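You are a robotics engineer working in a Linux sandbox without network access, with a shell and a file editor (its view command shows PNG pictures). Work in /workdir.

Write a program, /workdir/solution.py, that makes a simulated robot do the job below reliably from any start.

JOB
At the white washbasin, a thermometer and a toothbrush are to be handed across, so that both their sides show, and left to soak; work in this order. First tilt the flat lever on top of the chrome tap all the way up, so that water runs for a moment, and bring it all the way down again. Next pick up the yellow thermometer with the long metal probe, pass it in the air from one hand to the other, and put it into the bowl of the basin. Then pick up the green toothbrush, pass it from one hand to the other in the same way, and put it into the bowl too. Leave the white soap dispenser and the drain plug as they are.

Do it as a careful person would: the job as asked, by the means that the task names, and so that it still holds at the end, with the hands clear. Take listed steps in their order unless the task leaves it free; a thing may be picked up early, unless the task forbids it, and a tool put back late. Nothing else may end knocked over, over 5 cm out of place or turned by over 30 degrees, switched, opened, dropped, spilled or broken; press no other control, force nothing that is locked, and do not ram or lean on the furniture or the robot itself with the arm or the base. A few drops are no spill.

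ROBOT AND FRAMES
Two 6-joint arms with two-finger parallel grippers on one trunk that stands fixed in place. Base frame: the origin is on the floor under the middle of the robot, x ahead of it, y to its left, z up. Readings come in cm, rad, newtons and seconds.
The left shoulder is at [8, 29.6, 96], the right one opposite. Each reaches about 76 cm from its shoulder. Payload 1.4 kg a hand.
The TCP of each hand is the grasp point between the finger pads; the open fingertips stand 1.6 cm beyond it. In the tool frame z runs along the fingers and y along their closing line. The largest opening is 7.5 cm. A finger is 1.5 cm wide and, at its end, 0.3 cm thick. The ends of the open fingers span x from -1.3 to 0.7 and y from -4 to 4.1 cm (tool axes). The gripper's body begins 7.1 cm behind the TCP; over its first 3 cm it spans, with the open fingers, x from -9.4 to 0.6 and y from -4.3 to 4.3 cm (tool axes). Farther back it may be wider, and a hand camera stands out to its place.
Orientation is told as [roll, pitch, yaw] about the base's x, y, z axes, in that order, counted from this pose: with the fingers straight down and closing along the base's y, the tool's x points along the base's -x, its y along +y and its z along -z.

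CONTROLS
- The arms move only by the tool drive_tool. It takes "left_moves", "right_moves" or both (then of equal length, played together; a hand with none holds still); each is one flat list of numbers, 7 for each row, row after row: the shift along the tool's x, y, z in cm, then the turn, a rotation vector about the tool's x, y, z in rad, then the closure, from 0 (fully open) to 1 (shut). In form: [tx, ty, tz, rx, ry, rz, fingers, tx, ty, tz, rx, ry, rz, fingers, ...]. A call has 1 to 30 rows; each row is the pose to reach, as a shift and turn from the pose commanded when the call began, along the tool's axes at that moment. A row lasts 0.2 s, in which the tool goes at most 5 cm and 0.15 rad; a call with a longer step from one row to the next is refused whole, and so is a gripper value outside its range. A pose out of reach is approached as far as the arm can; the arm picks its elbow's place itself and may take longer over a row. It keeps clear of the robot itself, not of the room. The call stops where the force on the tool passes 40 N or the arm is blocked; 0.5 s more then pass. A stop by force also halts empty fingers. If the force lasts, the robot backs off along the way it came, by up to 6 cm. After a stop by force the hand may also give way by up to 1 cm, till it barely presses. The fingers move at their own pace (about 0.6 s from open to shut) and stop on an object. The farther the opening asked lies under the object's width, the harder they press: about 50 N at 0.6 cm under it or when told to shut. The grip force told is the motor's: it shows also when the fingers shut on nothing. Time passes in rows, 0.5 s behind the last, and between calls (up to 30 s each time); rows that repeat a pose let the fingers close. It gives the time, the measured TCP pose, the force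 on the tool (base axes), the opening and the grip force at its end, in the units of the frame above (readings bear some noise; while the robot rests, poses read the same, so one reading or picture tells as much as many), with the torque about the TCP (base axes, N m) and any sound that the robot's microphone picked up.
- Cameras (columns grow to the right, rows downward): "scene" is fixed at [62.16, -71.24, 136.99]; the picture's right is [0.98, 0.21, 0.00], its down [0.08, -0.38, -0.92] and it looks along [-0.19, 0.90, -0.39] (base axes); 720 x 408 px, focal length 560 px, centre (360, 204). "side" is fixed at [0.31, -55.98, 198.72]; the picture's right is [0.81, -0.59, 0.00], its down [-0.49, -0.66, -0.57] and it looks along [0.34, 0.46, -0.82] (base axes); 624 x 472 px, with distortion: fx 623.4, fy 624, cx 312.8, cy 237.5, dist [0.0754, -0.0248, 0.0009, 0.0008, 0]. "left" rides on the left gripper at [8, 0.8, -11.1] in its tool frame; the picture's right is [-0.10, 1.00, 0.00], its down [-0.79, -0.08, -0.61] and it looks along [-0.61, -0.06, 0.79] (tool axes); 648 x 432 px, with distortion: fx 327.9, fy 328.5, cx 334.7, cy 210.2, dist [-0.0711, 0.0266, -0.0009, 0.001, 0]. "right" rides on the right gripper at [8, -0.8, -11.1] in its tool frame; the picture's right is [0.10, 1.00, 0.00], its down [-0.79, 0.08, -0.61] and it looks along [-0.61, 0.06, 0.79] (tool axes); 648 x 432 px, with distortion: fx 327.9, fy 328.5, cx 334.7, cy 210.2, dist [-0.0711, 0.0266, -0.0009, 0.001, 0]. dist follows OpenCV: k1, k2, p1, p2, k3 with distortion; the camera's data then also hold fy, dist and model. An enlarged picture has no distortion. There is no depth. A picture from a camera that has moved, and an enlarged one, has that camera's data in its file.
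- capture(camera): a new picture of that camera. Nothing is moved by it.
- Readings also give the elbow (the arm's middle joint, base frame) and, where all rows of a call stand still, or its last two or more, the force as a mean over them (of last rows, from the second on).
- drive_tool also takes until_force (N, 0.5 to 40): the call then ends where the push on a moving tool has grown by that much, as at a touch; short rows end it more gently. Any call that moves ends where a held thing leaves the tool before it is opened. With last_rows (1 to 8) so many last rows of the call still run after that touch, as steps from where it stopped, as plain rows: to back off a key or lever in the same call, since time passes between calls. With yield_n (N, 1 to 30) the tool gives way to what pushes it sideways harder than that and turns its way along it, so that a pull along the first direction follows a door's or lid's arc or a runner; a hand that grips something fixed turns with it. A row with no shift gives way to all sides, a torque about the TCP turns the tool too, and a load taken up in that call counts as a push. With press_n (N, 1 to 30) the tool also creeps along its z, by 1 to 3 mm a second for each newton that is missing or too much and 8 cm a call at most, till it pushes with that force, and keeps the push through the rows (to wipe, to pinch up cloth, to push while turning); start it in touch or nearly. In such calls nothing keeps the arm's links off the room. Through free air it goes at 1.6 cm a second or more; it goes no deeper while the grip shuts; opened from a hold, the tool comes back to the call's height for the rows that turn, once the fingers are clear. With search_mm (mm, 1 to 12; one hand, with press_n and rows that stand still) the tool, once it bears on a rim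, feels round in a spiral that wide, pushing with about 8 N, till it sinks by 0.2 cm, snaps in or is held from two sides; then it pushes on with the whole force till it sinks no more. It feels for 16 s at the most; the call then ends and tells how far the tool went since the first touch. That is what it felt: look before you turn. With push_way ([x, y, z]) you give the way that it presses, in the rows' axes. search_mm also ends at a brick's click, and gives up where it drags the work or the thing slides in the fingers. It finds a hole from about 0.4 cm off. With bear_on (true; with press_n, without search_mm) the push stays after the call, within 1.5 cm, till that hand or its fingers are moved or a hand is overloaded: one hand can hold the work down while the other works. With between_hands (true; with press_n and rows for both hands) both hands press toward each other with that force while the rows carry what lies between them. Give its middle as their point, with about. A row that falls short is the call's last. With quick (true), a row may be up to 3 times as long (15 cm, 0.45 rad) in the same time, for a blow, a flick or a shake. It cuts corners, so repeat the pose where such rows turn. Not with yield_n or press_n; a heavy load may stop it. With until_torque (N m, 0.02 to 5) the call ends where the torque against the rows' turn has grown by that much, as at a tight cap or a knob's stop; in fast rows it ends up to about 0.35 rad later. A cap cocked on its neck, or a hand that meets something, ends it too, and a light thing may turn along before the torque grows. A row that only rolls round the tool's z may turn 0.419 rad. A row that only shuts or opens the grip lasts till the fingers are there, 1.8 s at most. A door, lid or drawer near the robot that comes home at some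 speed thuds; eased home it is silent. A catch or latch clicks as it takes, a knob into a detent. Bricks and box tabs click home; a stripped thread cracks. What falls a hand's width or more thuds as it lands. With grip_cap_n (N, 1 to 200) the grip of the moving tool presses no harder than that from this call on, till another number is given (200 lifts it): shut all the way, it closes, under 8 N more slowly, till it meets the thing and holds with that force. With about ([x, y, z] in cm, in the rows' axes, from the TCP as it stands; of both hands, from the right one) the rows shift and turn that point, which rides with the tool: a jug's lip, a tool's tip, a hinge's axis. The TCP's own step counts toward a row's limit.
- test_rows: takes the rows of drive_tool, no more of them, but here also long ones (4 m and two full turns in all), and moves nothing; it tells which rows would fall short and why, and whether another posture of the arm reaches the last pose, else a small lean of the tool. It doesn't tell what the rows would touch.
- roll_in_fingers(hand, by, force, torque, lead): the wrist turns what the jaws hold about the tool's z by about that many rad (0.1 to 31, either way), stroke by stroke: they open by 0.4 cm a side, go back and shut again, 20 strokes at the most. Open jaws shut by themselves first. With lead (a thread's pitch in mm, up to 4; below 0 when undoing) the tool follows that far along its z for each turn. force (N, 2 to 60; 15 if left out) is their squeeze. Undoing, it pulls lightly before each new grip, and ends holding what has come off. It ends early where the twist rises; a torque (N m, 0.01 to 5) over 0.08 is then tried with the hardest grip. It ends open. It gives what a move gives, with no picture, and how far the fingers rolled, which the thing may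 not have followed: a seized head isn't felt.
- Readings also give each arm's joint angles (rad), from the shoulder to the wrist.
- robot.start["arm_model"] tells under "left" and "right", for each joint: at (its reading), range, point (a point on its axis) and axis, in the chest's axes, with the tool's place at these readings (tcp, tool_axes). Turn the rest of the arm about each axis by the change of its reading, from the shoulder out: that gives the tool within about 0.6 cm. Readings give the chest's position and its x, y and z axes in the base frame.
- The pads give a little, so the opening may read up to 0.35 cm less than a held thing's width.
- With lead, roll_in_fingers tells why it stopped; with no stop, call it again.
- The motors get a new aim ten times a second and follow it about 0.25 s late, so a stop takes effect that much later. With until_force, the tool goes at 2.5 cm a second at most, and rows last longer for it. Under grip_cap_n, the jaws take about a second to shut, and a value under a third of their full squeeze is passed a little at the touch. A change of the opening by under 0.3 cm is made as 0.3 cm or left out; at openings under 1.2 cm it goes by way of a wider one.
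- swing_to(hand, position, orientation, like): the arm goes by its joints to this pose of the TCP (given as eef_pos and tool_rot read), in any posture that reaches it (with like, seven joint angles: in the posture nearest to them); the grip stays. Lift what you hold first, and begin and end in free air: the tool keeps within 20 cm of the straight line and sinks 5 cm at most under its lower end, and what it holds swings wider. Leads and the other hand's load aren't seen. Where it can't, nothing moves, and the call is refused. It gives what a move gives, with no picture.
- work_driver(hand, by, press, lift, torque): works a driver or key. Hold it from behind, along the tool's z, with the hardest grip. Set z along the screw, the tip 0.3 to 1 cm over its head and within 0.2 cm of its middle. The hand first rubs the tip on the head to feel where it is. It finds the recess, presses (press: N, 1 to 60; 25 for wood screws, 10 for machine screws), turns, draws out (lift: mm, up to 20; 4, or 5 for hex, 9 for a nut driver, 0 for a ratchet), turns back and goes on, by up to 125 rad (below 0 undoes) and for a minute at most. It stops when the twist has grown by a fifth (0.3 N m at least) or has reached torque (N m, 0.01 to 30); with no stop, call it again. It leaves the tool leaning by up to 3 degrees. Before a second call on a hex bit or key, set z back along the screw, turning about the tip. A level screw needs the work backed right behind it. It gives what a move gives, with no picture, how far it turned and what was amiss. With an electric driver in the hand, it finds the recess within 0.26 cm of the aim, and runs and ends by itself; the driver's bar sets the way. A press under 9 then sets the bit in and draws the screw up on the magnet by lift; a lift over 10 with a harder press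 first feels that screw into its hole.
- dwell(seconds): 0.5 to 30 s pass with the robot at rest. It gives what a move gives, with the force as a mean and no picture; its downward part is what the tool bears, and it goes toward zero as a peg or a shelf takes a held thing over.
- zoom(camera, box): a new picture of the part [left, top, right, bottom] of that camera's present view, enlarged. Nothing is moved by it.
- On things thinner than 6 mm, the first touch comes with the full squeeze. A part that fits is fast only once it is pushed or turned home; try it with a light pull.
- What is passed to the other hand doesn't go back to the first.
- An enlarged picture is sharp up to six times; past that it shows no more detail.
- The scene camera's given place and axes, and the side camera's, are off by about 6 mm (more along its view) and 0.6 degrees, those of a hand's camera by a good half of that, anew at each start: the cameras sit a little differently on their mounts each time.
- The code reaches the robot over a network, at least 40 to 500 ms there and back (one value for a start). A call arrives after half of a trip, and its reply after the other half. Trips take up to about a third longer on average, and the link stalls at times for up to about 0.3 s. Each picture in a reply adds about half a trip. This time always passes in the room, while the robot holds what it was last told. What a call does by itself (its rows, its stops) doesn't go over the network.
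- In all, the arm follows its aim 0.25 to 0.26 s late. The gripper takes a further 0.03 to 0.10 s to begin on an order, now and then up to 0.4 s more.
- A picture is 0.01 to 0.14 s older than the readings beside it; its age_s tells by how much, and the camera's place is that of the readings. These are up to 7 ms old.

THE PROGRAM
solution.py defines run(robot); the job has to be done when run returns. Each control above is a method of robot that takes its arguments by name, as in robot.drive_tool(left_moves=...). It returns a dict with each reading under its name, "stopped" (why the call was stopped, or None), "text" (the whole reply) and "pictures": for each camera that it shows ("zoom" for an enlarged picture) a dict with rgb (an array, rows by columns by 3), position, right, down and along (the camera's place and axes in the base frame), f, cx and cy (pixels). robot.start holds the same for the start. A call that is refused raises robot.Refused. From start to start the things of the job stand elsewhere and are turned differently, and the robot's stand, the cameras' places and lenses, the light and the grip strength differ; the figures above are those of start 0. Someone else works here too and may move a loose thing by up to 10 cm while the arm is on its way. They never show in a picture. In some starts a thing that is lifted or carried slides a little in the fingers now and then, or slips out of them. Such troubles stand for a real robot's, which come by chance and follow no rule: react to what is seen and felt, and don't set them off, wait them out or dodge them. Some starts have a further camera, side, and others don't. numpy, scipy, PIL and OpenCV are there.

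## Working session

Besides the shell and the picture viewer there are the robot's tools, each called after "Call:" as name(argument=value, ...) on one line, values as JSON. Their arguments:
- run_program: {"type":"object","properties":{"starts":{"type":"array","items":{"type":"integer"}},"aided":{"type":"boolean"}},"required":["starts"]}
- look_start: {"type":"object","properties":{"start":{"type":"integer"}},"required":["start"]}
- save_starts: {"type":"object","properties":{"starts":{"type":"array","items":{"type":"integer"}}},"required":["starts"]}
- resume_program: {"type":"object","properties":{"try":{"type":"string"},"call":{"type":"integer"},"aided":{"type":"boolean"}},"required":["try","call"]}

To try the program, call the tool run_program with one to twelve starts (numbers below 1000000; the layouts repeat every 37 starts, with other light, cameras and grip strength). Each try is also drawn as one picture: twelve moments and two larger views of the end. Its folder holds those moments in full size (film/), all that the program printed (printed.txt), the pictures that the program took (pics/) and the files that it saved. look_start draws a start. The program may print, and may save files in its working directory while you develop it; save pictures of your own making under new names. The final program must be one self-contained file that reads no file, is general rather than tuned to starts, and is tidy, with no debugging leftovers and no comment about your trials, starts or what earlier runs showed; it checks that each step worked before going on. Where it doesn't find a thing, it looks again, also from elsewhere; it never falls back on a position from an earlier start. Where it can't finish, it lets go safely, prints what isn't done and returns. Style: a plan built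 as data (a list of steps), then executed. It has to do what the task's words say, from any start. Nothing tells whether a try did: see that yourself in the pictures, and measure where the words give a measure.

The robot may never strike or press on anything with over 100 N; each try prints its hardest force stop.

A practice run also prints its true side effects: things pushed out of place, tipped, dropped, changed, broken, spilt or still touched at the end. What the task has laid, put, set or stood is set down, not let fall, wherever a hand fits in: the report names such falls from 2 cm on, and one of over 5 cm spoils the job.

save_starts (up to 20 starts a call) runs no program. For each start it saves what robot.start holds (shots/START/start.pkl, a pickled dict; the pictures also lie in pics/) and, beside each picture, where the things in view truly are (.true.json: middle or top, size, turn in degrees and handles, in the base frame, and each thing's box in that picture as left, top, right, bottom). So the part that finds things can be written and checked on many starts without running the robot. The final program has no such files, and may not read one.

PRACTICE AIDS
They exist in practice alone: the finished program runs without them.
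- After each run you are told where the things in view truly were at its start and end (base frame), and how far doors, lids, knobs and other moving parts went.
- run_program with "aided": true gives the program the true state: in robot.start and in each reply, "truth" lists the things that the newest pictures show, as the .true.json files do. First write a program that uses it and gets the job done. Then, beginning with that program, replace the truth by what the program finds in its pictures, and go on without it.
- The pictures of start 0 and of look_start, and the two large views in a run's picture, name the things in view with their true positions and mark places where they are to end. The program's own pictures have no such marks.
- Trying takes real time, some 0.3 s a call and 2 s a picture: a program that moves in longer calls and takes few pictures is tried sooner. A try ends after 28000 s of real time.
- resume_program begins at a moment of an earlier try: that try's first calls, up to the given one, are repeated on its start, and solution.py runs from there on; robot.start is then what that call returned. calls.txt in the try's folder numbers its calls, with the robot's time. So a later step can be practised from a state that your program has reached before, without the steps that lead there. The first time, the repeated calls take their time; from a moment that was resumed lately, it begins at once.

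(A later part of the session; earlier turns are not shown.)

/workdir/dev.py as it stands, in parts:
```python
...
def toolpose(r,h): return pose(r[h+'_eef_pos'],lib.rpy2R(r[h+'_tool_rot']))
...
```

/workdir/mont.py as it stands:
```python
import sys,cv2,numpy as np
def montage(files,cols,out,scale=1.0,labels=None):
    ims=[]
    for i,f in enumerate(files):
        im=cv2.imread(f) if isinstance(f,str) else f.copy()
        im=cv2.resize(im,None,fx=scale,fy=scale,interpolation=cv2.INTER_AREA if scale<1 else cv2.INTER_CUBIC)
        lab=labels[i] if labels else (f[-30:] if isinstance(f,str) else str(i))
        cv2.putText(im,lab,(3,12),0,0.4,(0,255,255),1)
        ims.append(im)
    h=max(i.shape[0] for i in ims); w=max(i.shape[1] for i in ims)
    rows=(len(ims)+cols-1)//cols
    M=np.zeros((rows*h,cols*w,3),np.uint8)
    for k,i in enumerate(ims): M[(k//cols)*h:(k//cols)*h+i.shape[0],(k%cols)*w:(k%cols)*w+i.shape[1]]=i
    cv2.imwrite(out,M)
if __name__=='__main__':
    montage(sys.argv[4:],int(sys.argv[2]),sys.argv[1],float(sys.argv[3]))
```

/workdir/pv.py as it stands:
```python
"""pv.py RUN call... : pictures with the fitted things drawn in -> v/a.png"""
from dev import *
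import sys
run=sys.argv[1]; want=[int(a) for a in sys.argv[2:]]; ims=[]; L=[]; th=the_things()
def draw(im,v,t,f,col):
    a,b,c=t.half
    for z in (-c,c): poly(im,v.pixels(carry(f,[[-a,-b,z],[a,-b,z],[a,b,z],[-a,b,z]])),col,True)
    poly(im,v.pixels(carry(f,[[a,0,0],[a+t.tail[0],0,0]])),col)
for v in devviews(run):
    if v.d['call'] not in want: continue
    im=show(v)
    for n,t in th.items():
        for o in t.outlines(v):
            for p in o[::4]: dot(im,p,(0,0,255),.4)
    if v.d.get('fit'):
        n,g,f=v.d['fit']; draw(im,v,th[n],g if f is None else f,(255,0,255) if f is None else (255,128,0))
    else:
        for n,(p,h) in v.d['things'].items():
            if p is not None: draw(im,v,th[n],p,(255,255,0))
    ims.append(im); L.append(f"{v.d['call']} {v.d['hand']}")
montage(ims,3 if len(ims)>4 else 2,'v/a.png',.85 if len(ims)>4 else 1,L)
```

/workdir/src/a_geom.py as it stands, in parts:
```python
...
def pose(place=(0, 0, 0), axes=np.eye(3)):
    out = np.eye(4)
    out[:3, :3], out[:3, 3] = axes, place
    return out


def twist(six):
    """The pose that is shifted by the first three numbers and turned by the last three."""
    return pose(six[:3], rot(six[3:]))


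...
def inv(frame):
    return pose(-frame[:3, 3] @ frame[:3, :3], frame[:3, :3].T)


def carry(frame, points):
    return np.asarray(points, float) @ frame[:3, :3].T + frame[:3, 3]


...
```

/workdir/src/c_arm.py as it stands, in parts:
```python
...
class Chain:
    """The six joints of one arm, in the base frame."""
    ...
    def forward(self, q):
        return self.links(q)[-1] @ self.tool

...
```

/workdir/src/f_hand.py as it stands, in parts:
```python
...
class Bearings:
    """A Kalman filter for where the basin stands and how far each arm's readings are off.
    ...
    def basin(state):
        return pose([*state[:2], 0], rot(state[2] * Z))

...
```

View /workdir/runs/011_start56/film.png

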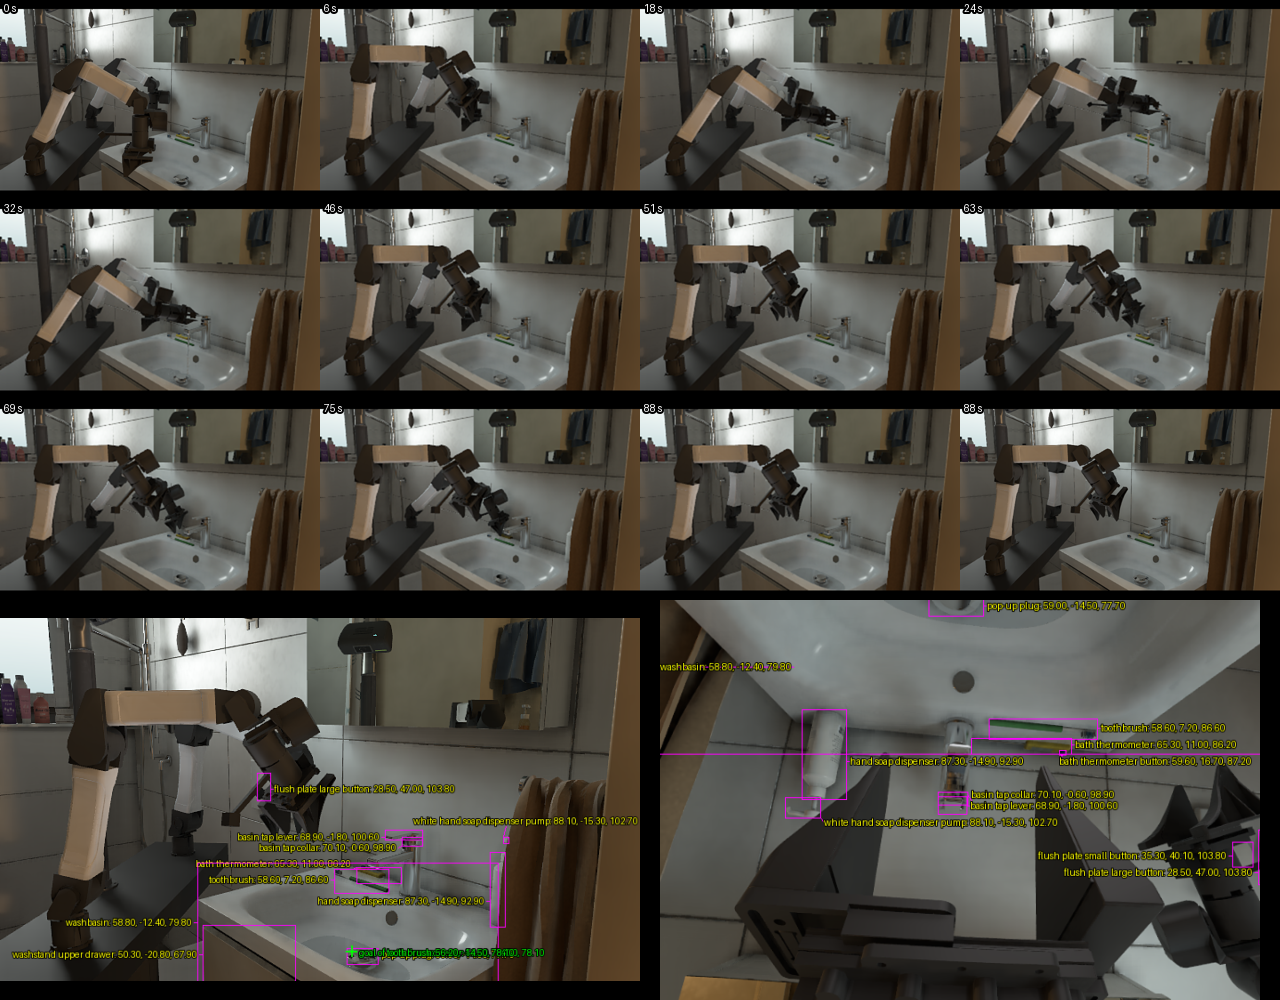

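```bash
cd /workdir && python3 pv.py runs/011_start56 23 25 29 35; cat > t26.py <<'E'
from dev import *
import sys
run=sys.argv[1]; h=sys.argv[2]; a,b=int(sys.argv[3]),int(sys.argv[4]); s=int(run.split('start')[1])
LOG,V=pickle.load(open(run+'/dev.pkl','rb')); st=pickle.load(open(f'shots/{s%37}/start.pkl','rb')); cmd=toolpose(st,h)
ch=Chain(st['arm_model'][h],pose(st['chest position'],np.array(st['chest axes']).T)); first=3 if h=='left' else 18
for i,(c,arg,r,state,_) in enumerate(LOG):
    if h+'_moves' in arg:
        cmd=cmd@twist(np.array(arg[h+'_moves'][-7:-1])); m=toolpose(r,h); q=np.array(r[h+'_joint angles'])[Chain.USED]
        Bp=Bearings.basin(state); B=Bp[:3,:3]; own=state[first:first+15]; T=inv(Bp)@ch.forward(q+own[:6])@twist(own[6:12]); w=r[h+'_grip_width']
        tips=carry(T,[[0,-w/2,1.6],[0,w/2,1.6]])
        if a<=i+1<=b: print(i+1,r['time'],len(arg[h+'_moves'])//7,'T',T[:3,3],'tips',tips[0],tips[1],'w',w,'cmd-m',(cmd[:3,3]-m[:3,3])@B,'F',(np.array(r[h+'_contact_force'])@B).round(1),r['stopped'] or '')
        if r['stopped']: cmd=m
E
python3 t26.py runs/011_start56 left 24 34; python3 t26.py runs/010_start16 left 25 45
```

```text
24 63.1 11 T [ 0.55 21.37 93.37] tips [-0.91 20.48 91.36] [ 3.07 21.08 92.6 ] w 4.21 cmd-m [ 0.32 -0.18 -0.28] F [-1.7  4.  -0.3] 
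26 66.6 4 T [ 1.49 20.6  90.43] tips [ 0.04 19.71 88.41] [ 4.01 20.31 89.67] w 4.21 cmd-m [ 0.36 -0.3  -0.15] F [-3.1  5.  -0.9] 
27 68.1 2 T [ 1.62 20.25 90.84] tips [ 0.17 19.36 88.82] [ 4.14 19.97 90.08] w 4.21 cmd-m [ 0.04  0.06 -0.42] F [-1.3  2.8 -0.5] 
28 69.4 2 T [ 1.49 20.47 90.14] tips [ 0.02 19.59 88.13] [ 4.   20.18 89.36] w 4.21 cmd-m [ 0.13 -0.1   0.84] F [ 1.6 -5.8  0.2] 
30 73.4 7 T [ 2.72 18.96 88.26] tips [ 1.25 18.04 86.25] [ 5.23 18.66 87.49] w 4.21 cmd-m [ 0.23 -0.2  -0.4 ] F [-2.3  4.7  0.5] 
31 75.3 5 T [ 2.45 19.12 87.5 ] tips [ 2.96 18.53 86.1 ] [ 2.96 18.53 86.1 ] w 0.0 cmd-m [ 0.06  0.17 -0.62] F [-2.1  4.2  0.3] 
32 77.1 4 T [ 1.03 18.92 87.66] tips [-0.53 18.08 85.72] [ 3.47 18.57 86.76] w 4.16 cmd-m [ 1.68  0.01 -0.48] F [-4.7  1.4  2.3] 
33 79.4 6 T [ 0.5  21.42 92.87] tips [-0.99 20.55 90.87] [ 3.   21.13 92.07] w 4.21 cmd-m [0.1  0.39 0.64] F [ 3.  -6.1  0.5] 
34 82.4 6 T [ 0.54 22.51 92.52] tips [-0.95 21.37 90.66] [ 3.04 21.97 91.85] w 4.21 cmd-m [0.19 0.03 0.58] F [ 0.9 -4.2  1.4] 
25 56.7 18 T [ 0.08  9.88 92.47] tips [-1.93  8.89 90.66] [ 2.66  8.69 92.02] w 4.79 cmd-m [-0.1  -0.33 -0.44] F [-2.2  6.1 -1.1] 
27 59.3 4 T [ 0.66  8.15 89.95] tips [-1.35  7.13 88.15] [ 3.24  6.93 89.52] w 4.79 cmd-m [-0.16 -0.33 -0.3 ] F [-4.9  9.8 -0.5] 
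29 62.0 4 T [ 0.23 10.33 92.11] tips [-1.78  9.34 90.3 ] [ 2.81  9.14 91.63] w 4.79 cmd-m [0.06 0.2  0.47] F [ 1.  -1.7  0.1] 
30 64.2 4 T [ 0.07 10.15 92.42] tips [-1.67  9.15 90.71] [ 2.36  8.97 91.87] w 4.2 cmd-m [ 0.03 -0.03  0.3 ] F [ 3.9 -8.9  1.4] 
32 66.8 4 T [ 0.79  8.13 90.04] tips [-0.93  7.08 88.34] [ 3.09  6.91 89.56] w 4.2 cmd-m [-0.04 -0.11 -0.42] F [ 0.5 -1.5  0.6] 
33 67.8 2 T [ 0.66  8.44 89.77] tips [-1.07  7.41 88.06] [ 2.95  7.23 89.25] w 4.2 cmd-m [-0.15 -0.04 -0.1 ] F [-0.6  0.8 -0.2] 
34 68.9 2 T [ 0.66  8.12 90.06] tips [-1.08  7.08 88.36] [ 2.95  6.9  89.56] w 4.2 cmd-m [-0.03 -0.16  0.31] F [-4.5 10.8 -2. ] 
36 71.5 4 T [ 0.28 10.51 91.68] tips [-1.46  9.52 89.95] [ 2.58  9.35 91.1 ] w 4.2 cmd-m [0.18 0.07 0.88] F [ 1.4 -3.7  0.1] 
37 74.0 4 T [ 0.1  10.43 91.91] tips [-1.65  9.44 90.19] [ 2.39  9.26 91.33] w 4.2 cmd-m [ 0.06 -0.23  1.02] F [-0.7  1.  -1.4] 
39 76.7 3 T [ 0.89  8.14 90.52] tips [-0.85  7.11 88.82] [ 3.18  6.95 89.98] w 4.2 cmd-m [-0.01 -0.04 -0.64] F [-5.5 12.5 -2.1] 
40 77.7 2 T [ 0.72  8.39 89.76] tips [-1.04  7.4  88.06] [ 3.01  7.21 89.17] w 4.2 cmd-m [ 0.03  0.08 -0.88] F [-2.4  6.  -0.8] 
41 78.7 2 T [ 1.01  8.1  90.18] tips [-0.74  7.08 88.48] [ 3.3   6.92 89.64] w 4.2 cmd-m [ 0.15 -0.16  0.16] F [-1.5  3.7 -0.3] 
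43 82.5 7 T [ 1.43  5.83 88.19] tips [-0.28  4.8  86.46] [ 3.74  4.65 87.67] w 4.2 cmd-m [-0.15  0.11 -0.99] F [ 0.7 -1.5  2.3] 
44 84.0 5 T [ 1.29  5.93 88.1 ] tips [ 0.37  4.88 86.61] [ 2.78  4.78 87.33] w 2.52 cmd-m [-0.39  0.78 -2.17] F [-2.   4.7  1.9] 
45 86.1 7 T [ 0.39  7.86 91.23] tips [-0.53  6.81 89.74] [ 1.88  6.71 90.46] w 2.52 cmd-m [-0.23 -0.07  0.98] F [ 0.2  0.5 -0.7] 
```

View /workdir/v/a.png

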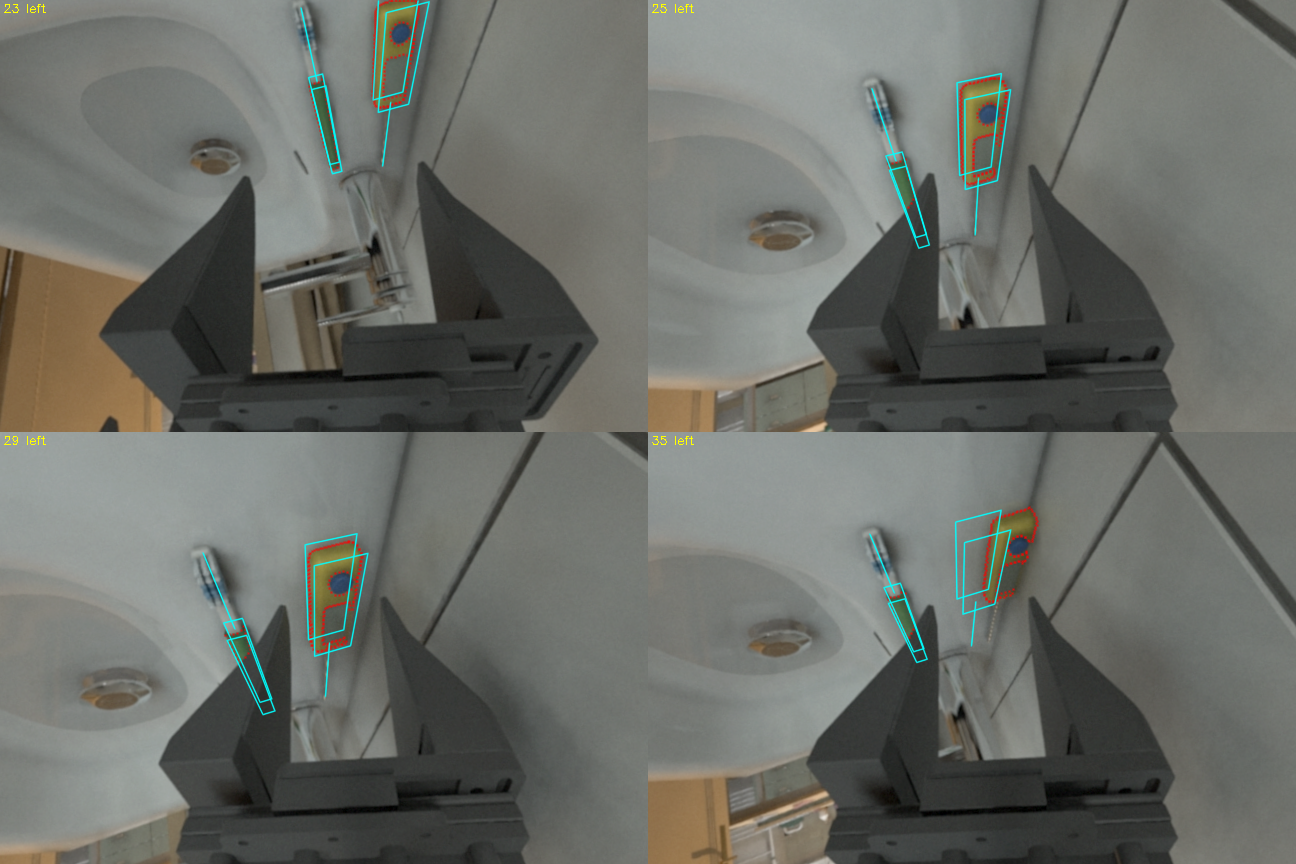

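```bash
cd /workdir && grep -A14 "STEP pick_up" runs/011_start47/dbg.txt | cut -c1-170 | head -48; for r in runs/011_* runs/010_*; do echo == $r; grep -B6 "take_up" $r/dbg.txt | grep -E "grip" | cut -c1-130; done
```

```text
STEP pick_up thermometer call 24 t 51.4
  plan_pick 0.8s ('[-1.3  0.3  1.4] x[ 0.83  0.01 -0.56] z[-0.54 -0.26 -0.8 ]', np.float64(4.2))
  look 26 left 023 28 at [ 0.27 10.89 92.81] step [ 0.18 -0.06 -0.08] [0.1 0.  0.2]
    spot thermometer [-1.3  8.6 86.4] 86 v0.4 err [-0.01 -0.19 -0.03] yaw -1 tilt 2
    spot toothbrush [-4.9 12.4 86.3] 89 v1.4 err [-0.21 -0.66 -0.33] yaw -1 tilt 0
  close_in left False
  plan_pick 1.2s ('[2.4 0.1 1.3] x[ 0.91 -0.04 -0.42] z[-0.42 -0.09 -0.9 ]', np.float64(4.2))
  look 28 left 023 33 at [-1.7  13.5  93.03] step [-0.03  0.06  0.01] [-0.1  0.  -0.1]
    spot thermometer [-1.3  8.5 86.4] 86 v1.0 err [ 0.04 -0.27 -0.03] yaw -1 tilt 2
    spot toothbrush [-4.8 12.6 86.3] 90 v1.4 err [-0.08 -0.45 -0.32] yaw -0 tilt 0
  look 30 left 023 32 at [-1.31 12.12 90.37] step [0.03 0.04 0.05] [ 0. -0.  0.]
    spot thermometer [-1.3  8.6 86.4] 86 v1.6 err [ 0.02 -0.2  -0.03] yaw -1 tilt 2
    spot toothbrush [-4.7 12.9 86.3] 89 v1.4 err [-0.03 -0.17 -0.27] yaw -1 tilt 0
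  close_in left True
  grip 32 left 0 -> 2.62 56.5 at [-1.23 10.78 87.51] moved [-0.08 -0.06 -0.05] F [-2.9  8.  -0.3]
--
STEP pick_up toothbrush call 57 t 141.3
  plan_pick 0.7s ('[ 3.4 -0.   1. ] x[ 0.82 -0.   -0.57] z[-0.57  0.   -0.82]', np.float64(3.2))
  look 60 left 023 34 at [-4.6  19.93 92.16] step [ 0.12 -0.06 -0.06] [0.3 0.2 0.3]
    spot thermometer [-25.   -5.3  77. ] 90 v2.6 err [-0.25 -0.33 -0.08] yaw -0 tilt 174
    spot toothbrush [-4.8 12.8 86.3] 90 v2.1 err [-0.07 -0.28 -0.33] yaw -0 tilt 0
  look 63 left 0123 36 at [-4.24 18.37 89.79] step [ 0.37  0.37 -0.29] [ 0.6  0.5 -1. ]
    spot thermometer [-25.   -5.3  77. ] 91 v3.4 err [-0.34 -0.36 -0.11] yaw 1 tilt 174
    spot toothbrush [-4.5 13.3 86.3] 90 v2.6 err [ 0.21  0.29 -0.32] yaw 0 tilt 0
  close_in left True
  grip 65 left 0 -> 1.1 57.4 at [-4.74 16.49 87.37] moved [-0.22 -0.22  0.06] F [-2.2  3.6  3. ]
  take_up left True
  look 67 left 023 37 at [-4.91 16.54 90.43] step [ 0.01 -0.02  0.05] [ 0.1 -0.1  0.1]
    fit hand 0.85 [-0.06  0.01  0.04] [-2. -0.  0.] err [ 0.28  0.44 -0.2 ] yaw 1 tilt 3
STEP pass_across toothbrush call 67 t 162.0
  plan_pass 0.5s ('[-22.6   5.   95. ] x[-0.99  0.16 -0.  ] z[-0.16 -0.99  0.  ]', 28)
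== runs/011_start37
  grip 33 left 0 -> 2.52 50.3 at [ 0.82 11.61 88.05] moved [-0.09  0.16 -0.19] F [ 3.  -6.4  4.1]
  grip 72 left 0 -> 1.04 49.7 at [-12.47  24.59  87.55] moved [-0.03 -0.32  0.06] F [-0.1  0.8  3.9]
== runs/011_start39
  grip 32 left 0 -> 2.62 51.7 at [ 1.69 10.51 87.83] moved [ 0.01 -0.06 -0.01] F [-0.6  1.6  1.5]
  grip 65 left 0 -> 1.1 52.1 at [-4.58 22.44 87.29] moved [-0.14 -0.04 -0.01] F [-1.4  3.7  1.2]
== runs/011_start40
  grip 31 left 0 -> 2.54 51.8 at [ 1.87  8.85 87.99] moved [ 0.04 -0.03 -0.04] F [-0.9  1.6  3.5]
  grip 71 left 0 -> 1.08 51.7 at [-3.91 11.22 87.49] moved [-0.16 -0.05 -0.05] F [0.4 1.1 3.1]
== runs/011_start46
  grip 31 left 0 -> 2.53 56.0 at [ 2.41 22.64 88.2 ] moved [ 0.16 -0.31  0.26] F [-1.9  1.4  3.3]
  grip 65 left 0 -> 1.06 55.9 at [-4.73 15.04 87.36] moved [-0.16 -0.03  0.04] F [-1.   3.7  2.9]
== runs/011_start47
  grip 32 left 0 -> 2.62 56.5 at [-1.23 10.78 87.51] moved [-0.08 -0.06 -0.05] F [-2.9  8.  -0.3]
  grip 65 left 0 -> 1.1 57.4 at [-4.74 16.49 87.37] moved [-0.22 -0.22  0.06] F [-2.2  3.6  3. ]
== runs/011_start48
  grip 29 left 0 -> 2.59 54.1 at [ 1.93 29.05 87.86] moved [-0.01 -0.03 -0.06] F [-0.6  0.3  2.8]
  grip 60 left 0 -> 1.06 53.9 at [-4.77 14.76 87.32] moved [-0.23 -0.03 -0.07] F [ 0.5 -1.6  3.6]
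== runs/011_start49
  grip 30 left 0 -> 2.58 50.1 at [-0.58 16.44 87.6 ] moved [ 0.04 -0.14  0.01] F [ 1.3 -3.9  4.8]
  grip 61 left 0 -> 1.09 49.8 at [-4.24 14.67 87.37] moved [-0.05 -0.04 -0.04] F [ 0.2 -1.3  4.5]
== runs/011_start55
  grip 31 left 0 -> 2.58 59.9 at [ 0.64  6.46 87.8 ] moved [ 0.02 -0.05 -0.01] F [ 0.9 -2.3  3.6]
  grip 63 left 0 -> 1.04 59.9 at [-2.46 13.56 87.43] moved [-0.1   0.01 -0.2 ] F [0.9 0.6 3.2]
== runs/011_start56
  grip 31 left 0 -> 0.0 36.5 at [ 2.45 19.11 87.51] moved [-0.26  0.16 -0.76] F [-2.1  4.2  0.3]
  grip 32 left 4.2 -> 4.16 0.0 at [ 1.02 18.9  87.67] moved [-1.42 -0.2   0.16] F [-4.7  1.4  2.3]
== runs/011_start60
  grip 32 left 0 -> 2.63 59.8 at [-0.94 21.35 87.39] moved [-0.04 -0.07 -0.07] F [0.5 1.8 3.5]
  grip 73 left 0 -> 1.06 60.2 at [-14.12  24.89  87.28] moved [ 0.02 -0.42  0.06] F [-1.1  3.5  4.5]
== runs/011_start64
  grip 29 left 0 -> 2.58 52.6 at [ 2.78 20.9  87.93] moved [ 0.23 -0.24  0.13] F [-1.7  2.   2.3]
  grip 71 left 0 -> 1.04 52.9 at [-2.63 12.13 87.41] moved [-0.06 -0.17 -0.03] F [-1.7  5.   1.2]
== runs/011_start72
  grip 31 left 0 -> 2.55 55.1 at [ 1.04  9.01 88.03] moved [ 0.02  0.22 -0.03] F [ 0.6 -2.6  3.4]
  grip 63 left 0 -> 1.05 56.1 at [-3.32 19.06 87.45] moved [ 0.03 -0.14  0.06] F [ 0.6 -0.6  4.7]
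== runs/010_start16
  grip 44 left 0 -> 2.52 55.2 at [ 1.29  5.93 88.1 ] moved [-0.15  0.1  -0.09] F [-2.   4.7  1.9]
  grip 81 left 0 -> 1.05 54.9 at [-2.41 18.63 87.61] moved [-0.02  0.05 -0.07] F [-0.2  1.5  3.1]
== runs/010_start24
  grip 31 left 0 -> 2.57 53.3 at [ 2.46 15.86 87.97] moved [-0.   -0.07 -0.1 ] F [-2.3  2.4  2.4]
  grip 67 left 0 -> 1.05 54.3 at [-4.62 17.34 87.44] moved [ 0.12 -0.16  0.05] F [-1.3  3.4  3.4]
== runs/010_start6
  grip 31 left 0 -> 2.72 51.5 at [ 2.38 17.11 87.92] moved [-0.    0.01 -0.02] F [-0.6  0.1  3.7]
  grip 64 left 0 -> 1.11 51.0 at [-4.69 15.78 87.33] moved [-0.06 -0.06  0.02] F [-2.8  5.1  3. ]
```

```bash
cd /workdir && for r in runs/011_*; do echo == $r; grep -E "lever " $r/dbg.txt | grep -v STEP | awk '{printf "%s(%s) ", $2, $NF}'; echo; done; grep -A28 "STEP lay_in_bowl thermometer" runs/011_start64/dbg.txt | cut -c1-150 | head -12
```

```text
== runs/011_start37
-4.9(-0.3]) 17.6(-4.1]) 30.8(-5.3]) 31.2(-4.4]) 36.9(]) 10.3(3.4]) -0.9(]) -1.9(5.6]) 
== runs/011_start39
-4.2(1.1]) 19.0(-4.4]) 28.3(-5.3]) 31.3(-4.7]) 31.3(-5.7]) 37.2(0.4]) 12.4(2.7]) 0.3(6.4]) 5.7(]) 
== runs/011_start40
-5.6(-0.1]) 17.8(-4.4]) 30.6(-5.4]) 30.6(-5.9]) 36.6(0.4]) 9.2(2.5]) -2.4(6.1]) -1.8(6.1]) 
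== runs/011_start46
-4.9(-0.3]) 16.2(-5.2]) 28.5(-4.6]) 31.0(-4.4]) 31.1(-5.8]) 36.3(-0.4]) 12.0(4.6]) -0.1(6.6]) -0.8(6.8]) 
== runs/011_start47
-3.6(0.1]) 7.5(-4.8]) 29.4(-4.5]) 30.1(-2.2]) 36.6(0.7]) 10.4(5.1]) -2.9(6.7]) -2.1(4.7]) 
== runs/011_start48
-6.1(0.4]) 17.0(-5.2]) 29.3(-4.1]) 30.3(-5.1]) 36.6(0.4]) 8.4(3.1]) -4.9(6.2]) -5.1(7.4]) 
== runs/011_start49
-5.4(-0.2]) 17.0(-6.3]) 29.7(-4.8]) 29.8(-3.5]) 35.0(1.1]) 8.2(2.4]) -3.4(6.4]) -3.3(6.1]) 
== runs/011_start55
-5.4(0.5]) 17.1(-5.2]) 30.5(-4.6]) 30.9(-4.7]) 37.8(-0.2]) 12.1(2.8]) -1.2(6.2]) -1.6(6.1]) 
== runs/011_start56
-5.1(-0.2]) 18.6(-4.6]) 30.0(]) 30.7(-5.6]) 36.4(0.7]) 9.3(2.5]) -2.1(6.4]) -2.3(5.2]) 
== runs/011_start60
-3.7(-0.5]) 19.2(-5.7]) 29.9(-4.8]) 30.0(-5.7]) 35.7(0.1]) 9.3(]) -2.5(5.8]) -3.7(5.5]) 
== runs/011_start64
-5.2(-0.1]) 18.4(-5.2]) 29.8(-4.2]) 31.0(-4.9]) 35.5(0.4]) 7.9(3.2]) -2.0(6.7]) -2.4(6.9]) 
== runs/011_start72
-5.0(-0.4]) 18.2(-4.6]) 29.5(-4.9]) 30.2(-5.7]) 36.2(-0.1]) 10.3(2.4]) -1.1(]) -2.2(6.8]) 
STEP lay_in_bowl thermometer call 53 t 112.2
  look 55 right 0267 42 at [-23.51   7.09  90.83] step [-0.14 -0.12 -0.23] [ 0.2  0.2 -0.1]
    fit hand 1.00 [-0.27  0.02 -0.01] [-9. -2. -0.] err [-0.08  0.04  0.17] yaw 0 tilt 102
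  plan_lay 5.7s [-25.    3.1  76.5] x[-0. -1.  0.] z[0. 0. 1.]
  look 57 right 02 17 at [-25.57   5.75  82.13] step [-0.17 -0.44  0.23] [0.  0.3 0.1]
    fit hand 1.00 [-0.06  0.01 -0.01] [-0. -1. -0.] err [0.05 0.2  0.25] yaw -0 tilt 172
  grip 60 right 4.1 -> 4.12 0.0 at [-24.88   5.98  78.41] moved [0.05 0.05 0.01] F [ 0.2 -0.1  1.8]
  look 62 right 012 23 at [-25.14   8.31  84.37] step [-0.05 -0.12  0.19] [ 0.3 -0.1  0.3]
    spot thermometer [-25.    2.3  77. ] -90 v2.7 err [-0.09 -0.37 -0.02] yaw -0 tilt 175
STEP pick_up toothbrush call 62 t 140.5
  plan_pick 0.9s ('[3.4 0.  1.1] x[ 0.82  0.   -0.57] z[-0.57  0.   -0.82]', np.float64(3.2))
  look 65 left 023 33 at [-4.05 15.88 92.58] step [ 0.01  0.26 -0.26] [-0.3 -0.3  0.1]
```

```bash
cd /workdir && python3 - <<'E'
import pickle
LOG,V=pickle.load(open('runs/011_start64/dev.pkl','rb'))
for i,(c,a,r,*_) in enumerate(LOG):
    if i<52: continue
    t={x['name']:x for x in r.get('truth') or []}
    if i==54: print(t.get('bath thermometer button'), t.get('bath thermometer'))
    b=t.get('bath thermometer button'); th=t.get('bath thermometer'); tb=t.get('toothbrush')
    if b or th or tb: print(i+1,c,r.get('time'),b and (b['centre'],b.get('slid', b.get('position'))),th and (th['centre'],th['tilt']), tb and (tb['centre'],tb['tilt']))
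E
python3 t26.py runs/011_start64 right 54 62;python3 t26.py runs/011_start64 right 86 96; tail -22 runs/011_start64/dbg.txt | cut -c1-160
```

```text
53 drive_tool 112.2 ([48.5, -10.2, 90.4], None) ([56.5, -11.1, 90.5], 103) ([58.7, 5.3, 86.6], 0)
54 drive_tool 118.7 ([48.5, -10.2, 90.4], None) ([56.5, -11.1, 90.5], 102) ([59.7, 6.5, 86.3], 100)
{'name': 'bath thermometer button', 'centre': [48.5, -10.2, 90.4], 'moves': 'slides', 'axis': [0.01, -0.98, 0.21], 'now': -0.0, 'shut_open': [0.0, 0.3]} {'name': 'bath thermometer', 'centre': [56.5, -11.1, 90.5], 'size': [18.8, 2.6, 1.4], 'yaw': 0.0, 'tilt': 102, 'foot_top_z': [88.9, 92.1]}
55 capture None ([48.5, -10.2, 90.4], None) ([56.5, -11.1, 90.5], 102) ([59.7, 6.5, 86.3], 100)
56 drive_tool 132.5 ([47.9, -14.8, 79.8], None) ([53.6, -20.4, 80.7], 172) ([59.7, 6.5, 86.3], 100)
57 capture None ([47.9, -14.8, 79.8], None) ([53.6, -20.4, 80.7], 172) ([59.7, 6.5, 86.3], 100)
58 drive_tool 134.8 ([48.4, -14.2, 78.0], None) ([54.2, -19.8, 79.1], 172) ([59.7, 6.5, 86.3], 100)
59 drive_tool 136.7 ([48.3, -14.3, 76.2], None) ([54.0, -19.8, 77.2], 173) ([59.7, 6.5, 86.3], 100)
60 drive_tool 138.3 ([48.4, -14.3, 76.2], None) ([54.2, -19.9, 76.8], 175) ([59.7, 6.5, 86.3], 100)
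61 drive_tool 140.5 ([48.4, -14.3, 76.2], None) ([54.2, -19.9, 76.8], 175) ([59.7, 6.5, 86.3], 100)
62 capture None ([48.4, -14.3, 76.2], None) ([54.2, -19.9, 76.8], 175) ([59.7, 6.5, 86.3], 100)
63 drive_tool 146.6 ([48.4, -14.3, 76.2], None) ([54.2, -19.9, 76.8], 175) ([59.7, 6.5, 86.3], 100)
64 drive_tool 151.8 ([48.4, -14.3, 76.2], None) ([54.2, -19.9, 76.8], 175) ([59.7, 6.5, 86.3], 100)
65 capture None ([48.4, -14.3, 76.2], None) ([54.2, -19.9, 76.8], 175) ([59.7, 6.5, 86.3], 100)
66 drive_tool 154.6 ([48.4, -14.3, 76.2], None) ([54.2, -19.9, 76.8], 175) ([59.7, 6.5, 86.3], 100)
67 drive_tool 155.6 ([48.4, -14.3, 76.2], None) ([54.2, -19.9, 76.8], 175) ([59.7, 6.5, 86.3], 100)
68 drive_tool 156.5 ([48.4, -14.3, 76.2], None) ([54.2, -19.9, 76.8], 175) ([59.7, 6.5, 86.3], 100)
69 capture None ([48.4, -14.3, 76.2], None) ([54.2, -19.9, 76.8], 175) ([59.7, 6.5, 86.3], 100)
70 drive_tool 159.6 ([48.4, -14.3, 76.2], None) ([54.2, -19.9, 76.8], 175) ([59.7, 6.5, 86.3], 100)
71 drive_tool 161.2 ([48.4, -14.3, 76.2], None) ([54.2, -19.9, 76.8], 175) ([59.6, 6.4, 86.3], 99)
72 drive_tool 163.5 ([48.4, -14.3, 76.2], None) ([54.2, -19.9, 76.8], 175) ([56.6, 6.6, 89.3], 99)
73 capture None ([48.4, -14.3, 76.2], None) ([54.2, -19.9, 76.8], 175) ([56.6, 6.6, 89.3], 99)
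74 drive_tool 173.5 ([48.4, -14.3, 76.2], None) ([54.2, -19.9, 76.8], 175) ([50.8, -13.9, 91.4], 171)
75 capture None ([48.4, -14.3, 76.2], None) ([54.2, -19.9, 76.8], 175) ([50.8, -13.9, 91.4], 171)
76 drive_tool 181.1 ([48.4, -14.3, 76.2], None) ([54.2, -19.9, 76.8], 175) ([50.7, -13.9, 91.4], 171)
77 capture None ([48.4, -14.3, 76.2], None) ([54.2, -19.9, 76.8], 175) ([50.7, -13.9, 91.4], 171)
78 drive_tool 183.9 ([48.4, -14.3, 76.2], None) ([54.2, -19.9, 76.8], 175) ([50.7, -13.9, 91.4], 171)
79 capture None ([48.4, -14.3, 76.2], None) ([54.2, -19.9, 76.8], 175) ([50.7, -13.9, 91.4], 171)
80 drive_tool 186.0 ([48.4, -14.3, 76.2], None) ([54.2, -19.9, 76.8], 175) ([50.7, -13.9, 91.3], 171)
81 capture None ([48.4, -14.3, 76.2], None) ([54.2, -19.9, 76.8], 175) ([50.7, -13.9, 91.3], 171)
82 drive_tool 188.7 ([48.4, -14.3, 76.2], None) ([54.2, -19.9, 76.8], 175) ([50.7, -13.9, 91.3], 171)
83 drive_tool 190.3 ([48.4, -14.3, 76.2], None) ([54.2, -19.9, 76.8], 175) ([50.7, -13.9, 91.3], 171)
84 drive_tool 192.7 ([48.4, -14.3, 76.2], None) ([54.2, -19.9, 76.8], 175) ([50.7, -13.9, 91.3], 171)
85 drive_tool 194.0 ([48.4, -14.3, 76.2], None) ([54.2, -19.9, 76.8], 175) ([50.7, -13.9, 91.2], 171)
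86 drive_tool 202.2 ([48.4, -14.3, 76.2], None) ([54.2, -19.9, 76.8], 175) ([50.7, -13.9, 91.2], 171)
87 capture None ([48.4, -14.3, 76.2], None) ([54.2, -19.9, 76.8], 175) ([50.7, -13.9, 91.2], 171)
88 drive_tool 213.5 ([48.4, -14.3, 76.2], None) ([54.2, -19.9, 76.8], 175) ([50.1, -21.1, 80.8], 82)
89 capture None ([48.4, -14.3, 76.2], None) ([54.2, -19.9, 76.8], 175) ([50.1, -21.1, 80.8], 82)
90 drive_tool 215.2 ([48.4, -14.3, 76.2], None) ([54.2, -19.9, 76.8], 175) ([50.4, -21.1, 79.5], 83)
91 drive_tool 217.2 ([48.4, -14.3, 76.2], None) ([54.2, -19.9, 76.8], 175) ([50.4, -21.1, 77.7], 83)
92 drive_tool 218.8 ([48.4, -14.3, 76.2], None) ([54.2, -19.9, 76.8], 175) ([51.2, -20.3, 77.1], 27)
93 drive_tool 221.0 ([48.4, -14.3, 76.2], None) ([54.2, -19.9, 76.8], 175) ([51.5, -19.9, 77.0], 10)
94 capture None ([48.4, -14.3, 76.2], None) ([54.2, -19.9, 76.8], 175) ([51.5, -19.9, 77.0], 10)
95 drive_tool 228.7 ([48.4, -14.3, 76.2], None) ([54.2, -19.9, 76.8], 175) ([51.5, -19.9, 77.0], 10)
56 132.5 27 T [-25.13   6.02  82.27] tips [-26.44   5.3   80.85] [-23.82   5.3   80.83] w 2.62 cmd-m [ 0.1   0.07 -0.2 ] F [-4.2  1.   0.4] 
58 134.8 3 T [-24.79   5.89  80.34] tips [-26.09   5.14  78.92] [-23.47   5.16  78.93] w 2.62 cmd-m [-0.17  0.11 -0.54] F [1.2 0.1 1.4] 
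59 136.7 7 T [-24.92   5.93  78.42] tips [-26.22   5.2   77.  ] [-23.6    5.19  77.  ] w 2.62 cmd-m [-0.31  0.04 -0.68] F [-0.3  0.4  1.9] 
60 138.3 4 T [-24.87   5.99  78.43] tips [-26.93   5.25  77.  ] [-22.81   5.24  77.02] w 4.12 cmd-m [-0.32  0.06 -0.67] F [ 0.2 -0.1  1.8] 
61 140.5 8 T [-25.01   8.45  84.54] tips [-27.08   7.71  83.12] [-22.96   7.71  83.1 ] w 4.12 cmd-m [ 0.38 -0.04  0.93] F [-0.4 -1.  -2.9] 
88 213.5 26 T [-28.03  -5.48  82.37] tips [-28.56  -6.18  80.94] [-27.52  -6.18  80.93] w 1.04 cmd-m [ 0.26 -0.12  0.95] F [-1.2 -0.6 -0.1] 
90 215.2 3 T [-27.9   -5.85  80.96] tips [-28.4   -6.53  79.51] [-27.36  -6.53  79.52] w 1.04 cmd-m [-0.19  0.08 -0.58] F [-1.6  1.2  0.9] 
91 217.2 7 T [-27.81  -5.71  79.06] tips [-28.32  -6.4   77.61] [-27.28  -6.39  77.61] w 1.04 cmd-m [-0.26  0.2  -0.91] F [-1.3  1.4  1.5] 
92 218.8 4 T [-27.53  -5.79  79.12] tips [-28.78  -6.47  77.65] [-26.23  -6.47  77.69] w 2.55 cmd-m [-0.48  0.22 -0.86] F [-3.3  2.1  2.3] 
93 221.0 8 T [-27.72  -3.47  85.18] tips [-28.99  -4.14  83.73] [-26.44  -4.15  83.74] w 2.55 cmd-m [ 0.28 -0.15  1.03] F [ 3.8 -3.  -2.4] 
95 228.7 21 T [-32.95  -0.02 105.89] tips [-31.99  -3.78 104.62] [-31.95   3.72 104.62] w 7.5 cmd-m [-0.22  0.12  0.66] F [ 2.5 -1.1  0.5] 
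  look 75 left 067 31 at [-22.09   4.83  91.86] step [-0.15 -0.07 -0.  ] [ 0.  -0.1 -0. ]
    fit hand 0.89 [ 0.68 -0.01  0.26] [ 6. -1.  0.] err [-0.01  0.45  0.43] yaw -1 tilt 171
  look 77 right 01267 42 at [-26.43  -0.97  92.25] step [ 0.42  0.49 -0.13] [-0.2 -0.1  0.1]
    fit offer 1.00 [-0.13  0.22 -0.82] [ 2.  5. -1.] err [-0.67 -0.41  0.54] yaw 4 tilt 171
  look 79 right  0 at [-23.17  -0.88  91.91] step [-0. -0.  0.] [-0.  0. -0.]
    fit offer 0.98 [-0.12  0.2  -0.78] [ 1.  5. -1.] err [-0.64 -0.36  0.52] yaw 4 tilt 171
  look 81 right  0 at [-19.92   0.08  91.84] step [-0.01 -0.01  0.02] [-0.  0. -0.]
    fit offer 0.95 [-0.4   0.24 -0.46] [ 1.  6. -1.] err [-0.24 -0.37  0.62] yaw 5 tilt 171
  grip 82 right 0 -> 1.04 52.9 at [-19.74   0.02  91.84] moved [ 0.17 -0.07  0.  ] F [-3.3  2.1  2.5]
  grip 83 left 3.5 -> 3.55 0.1 at [-22.21   4.9   91.72] moved [-0.05  0.03  0.04] F [1.  0.6 2.2]
  grip 85 right 0 -> 1.04 52.3 at [-19.72  -0.01  91.75] moved [ 0.02 -0.02 -0.1 ] F [-5.2  5.   3.8]
STEP lay_in_bowl toothbrush call 85 t 194.0
  look 87 right 0167 34 at [-20.14  -0.13  91.94] step [ 0.04  0.13 -0.49] [ 0.6 -0.3  0.4]
    fit hand 0.96 [ 0.28 -0.04  0.22] [-1. -2.  0.] err [-0.62 -0.08  0.9 ] yaw 2 tilt 171
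  plan_lay 4.2s [-28.   -2.8  76.9] x[0. 1. 0.] z[ 0. -0.  1.]
  look 89 right 02 4 at [-28.03  -5.48  82.35] step [0. 0. 0.] [0. 0. 0.]
    fit hand 0.96 [0.11 0.01 0.1 ] [-0. -1. -0.] err [0.56 0.59 0.65] yaw -1 tilt 82
  grip 92 right 2.5 -> 2.55 0.1 at [-27.54  -5.79  79.1 ] moved [ 0.27 -0.07  0.06] F [-3.3  2.1  2.3]
  look 94 right 02 14 at [-27.93  -3.52  85.04] step [ 0.02 -0.2   0.13] [ 0.   0.2 -0.1]
    spot toothbrush [-26.8  -3.4  77. ] 90 v1.7 err [-0.01 -0.08  0.04] yaw -1 tilt 10
STEP stand_back call 94 t 221.0
END 95 228.7
```

View /workdir/runs/011_start64/film.png

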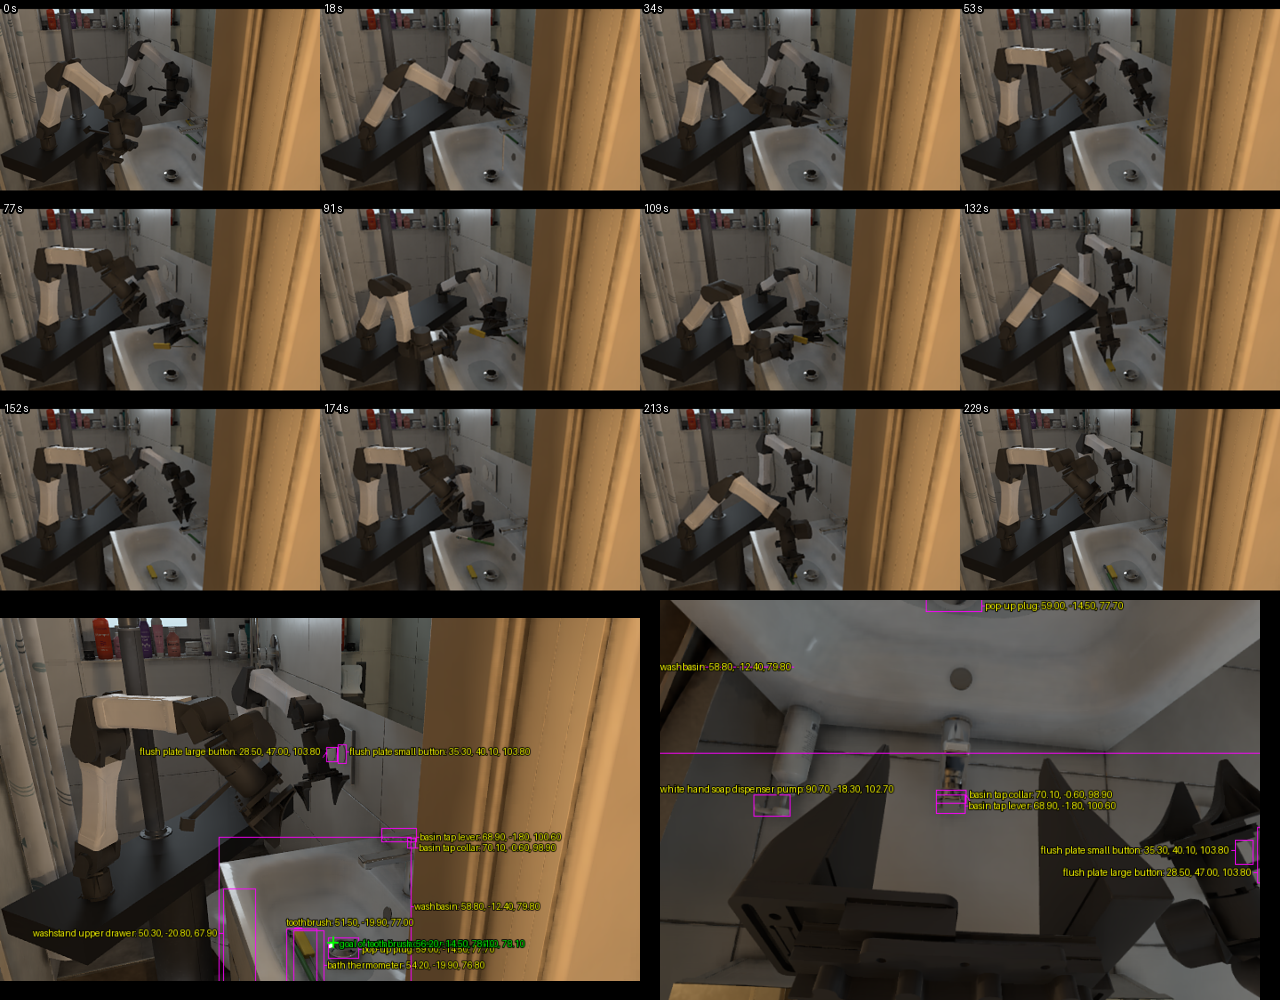

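```bash
cd /workdir && cat > t27.py <<'E'
"""t27.py RUNS: moves of things that aren't held, and falls at release"""
import pickle,sys,numpy as np
np.set_printoptions(precision=1,suppress=True)
for run in sys.argv[1:]:
    LOG,V=pickle.load(open(run+'/dev.pkl','rb')); out=[]
    for name in ('bath thermometer','toothbrush'):
        seq=[(i+1,np.array(t['centre']),t['tilt'],t['yaw'],r) for i,(c,a,r,*_) in enumerate(LOG) for t in r.get('truth') or [] if t['name']==name]
        for (i,p,t,y,r0),(j,q,u,w,r) in zip(seq,seq[1:]):
            if p[2]<87 and p[2]>85.9 and q[2]<87 and (np.linalg.norm(p-q)>0.45 or abs(t-u)>20): out.append(f'{name[-7:]} moved@{j} {q-p} tilt {t}>{u}')
            for h in ('left','right'):
                k=h+'_grip_width'
                if k in r and k in r0 and p[2]<82 and r0[h+'_grip_force']>10 and r[h+'_grip_force']<5: out.append(f'{name[-7:]} fall@{j} {p[2]-seq[-1][1][2]:.1f}') if p[2]-seq[-1][1][2]>0.01 or name=='toothbrush' else None
    print(run[5:],'; '.join(out))
E
python3 t27.py runs/011_* runs/010_*; python3 t26.py runs/011_start64 left 22 36; grep -A12 "STEP pick_up thermo" runs/011_start64/dbg.txt | cut -c1-150
```

```text
011_start37 mometer fall@61 0.6; thbrush fall@94 0.5
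011_start39 mometer fall@55 0.7; thbrush fall@88 0.6
011_start40 mometer fall@60 0.5; thbrush fall@96 0.0
011_start46 mometer fall@56 0.5; thbrush fall@88 0.8
011_start47 mometer moved@25 [-2.3 -2.9  0.1] tilt 2>2; mometer fall@55 0.8; thbrush moved@65 [-0.2 -0.5  0.1] tilt 0>3; thbrush fall@87 0.5
011_start48 mometer fall@51 0.3; thbrush fall@83 1.1
011_start49 mometer fall@52 0.3; thbrush fall@83 1.3
011_start55 mometer fall@53 0.8; thbrush fall@85 0.4
011_start56 mometer moved@31 [ 1.5  1.3 -0.1] tilt 2>2
011_start60 mometer fall@62 0.3; thbrush moved@73 [ 0.7 -0.4  0.1] tilt 1>2; thbrush fall@97 0.7
011_start64 mometer moved@29 [0.7 0.3 0.1] tilt 2>2; mometer fall@60 0.4; thbrush moved@54 [ 1.   1.2 -0.3] tilt 0>100; thbrush fall@92 0.7
011_start72 mometer fall@54 0.7; thbrush moved@81 [ 2.1  1.3 -4.8] tilt 167>178; thbrush fall@85 0.6
010_start16 mometer fall@70 0.5; thbrush fall@104 0.0
010_start24 mometer fall@56 0.9; thbrush fall@89 0.4
010_start6 mometer fall@53 0.3; thbrush fall@87 0.9
22 47.8 16 T [-4.   21.87 97.92] tips [-7.45 21.06 95.92] [-0.06 21.09 97.2 ] w 7.5 cmd-m [ 0.01 -0.21 -0.11] F [-0.3  1.6 -0.1] 
24 52.7 11 T [ 0.84 23.51 93.28] tips [-0.5  22.71 91.35] [ 3.13 23.06 92.43] w 3.8 cmd-m [ 0.29  0.22 -0.6 ] F [-0.8 -1.4  2.1] 
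26 54.8 3 T [ 1.63 22.68 90.55] tips [ 0.31 21.89 88.6 ] [ 3.93 22.21 89.73] w 3.8 cmd-m [ 0.43 -0.15 -0.15] F [-3.4  4.9 -1. ] 
28 57.7 7 T [ 2.55 21.14 87.83] tips [ 1.24 20.36 85.87] [ 4.85 20.67 87.01] w 3.8 cmd-m [ 0.41 -0.16 -0.44] F [-2.7  6.2  0.2] 
29 59.4 5 T [ 2.79 20.91 87.96] tips [ 2.06 20.15 86.19] [ 4.51 20.38 86.97] w 2.58 cmd-m [-0.31  0.72 -1.47] F [-1.7  2.   2.3] 
30 61.4 7 T [ 0.61 21.16 90.71] tips [-0.14 20.43 88.94] [ 2.32 20.64 89.69] w 2.58 cmd-m [ 0.1  -0.33  1.51] F [-0.1  3.  -3.7] 
32 76.7 30 T [-16.76   4.94  88.39] tips [-17.74   3.38  89.29] [-16.84   3.55  86.89] w 2.56 cmd-m [ 0.11  0.16 -0.41] F [0.8 0.4 2.3] 
33 78.7 7 T [-18.49   6.07  91.34] tips [-19.01   4.5   92.55] [-19.12   4.66  89.99] w 2.56 cmd-m [-0.24  0.11 -0.06] F [ 1.  -1.1  0.4] 
36 83.8 6 T [-18.64   5.29  94.6 ] tips [-19.52   3.91  95.83] [-19.59   4.04  93.28] w 2.56 cmd-m [ 0.26 -0.06 -0.09] F [-2.8  6.1  0.6] 
STEP pick_up thermometer call 23 t 47.8
  plan_pick 1.0s ('[ 1.5 -0.4  1.6] x[-0.92 -0.01 -0.4 ] z[ 0.37  0.34 -0.86]', np.float64(3.8))
  look 25 left 023 30 at [ 0.58 23.61 93.08] step [ 0.15 -0.28  0.03] [ 0.2 -0.5  0.7]
    spot thermometer [ 3.1 22.9 86.4] -94 v2.2 err [0.01 0.24 0.07] yaw 0 tilt 2
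  look 27 left 023 33 at [ 1.67 22.57 90.5 ] step [-0.08  0.02  0.07] [ 0. -0. -0.]
    spot thermometer [ 3.  22.9 86.4] -94 v2.4 err [-0.01  0.23  0.05] yaw -0 tilt 2
  close_in left True
  grip 29 left 0 -> 2.58 52.6 at [ 2.78 20.9  87.93] moved [ 0.23 -0.24  0.13] F [-1.7  2.   2.3]
  take_up left True
  look 31 left 023 29 at [ 0.79 21.21 90.64] step [0.07 0.17 0.07] [-0.3  0.1 -0.1]
    fit hand 1.00 [ 0.24  0.08 -0.12] [-14.   2.  -4.] err [-0.02  0.12  0.18] yaw 0 tilt 2
STEP pass_across thermometer call 31 t 61.4
  plan_pass 0.5s ('[-18.6   6.   92. ] x[-0.93  0.36  0.06] z[-0.36 -0.93 -0.03]', 28)
```

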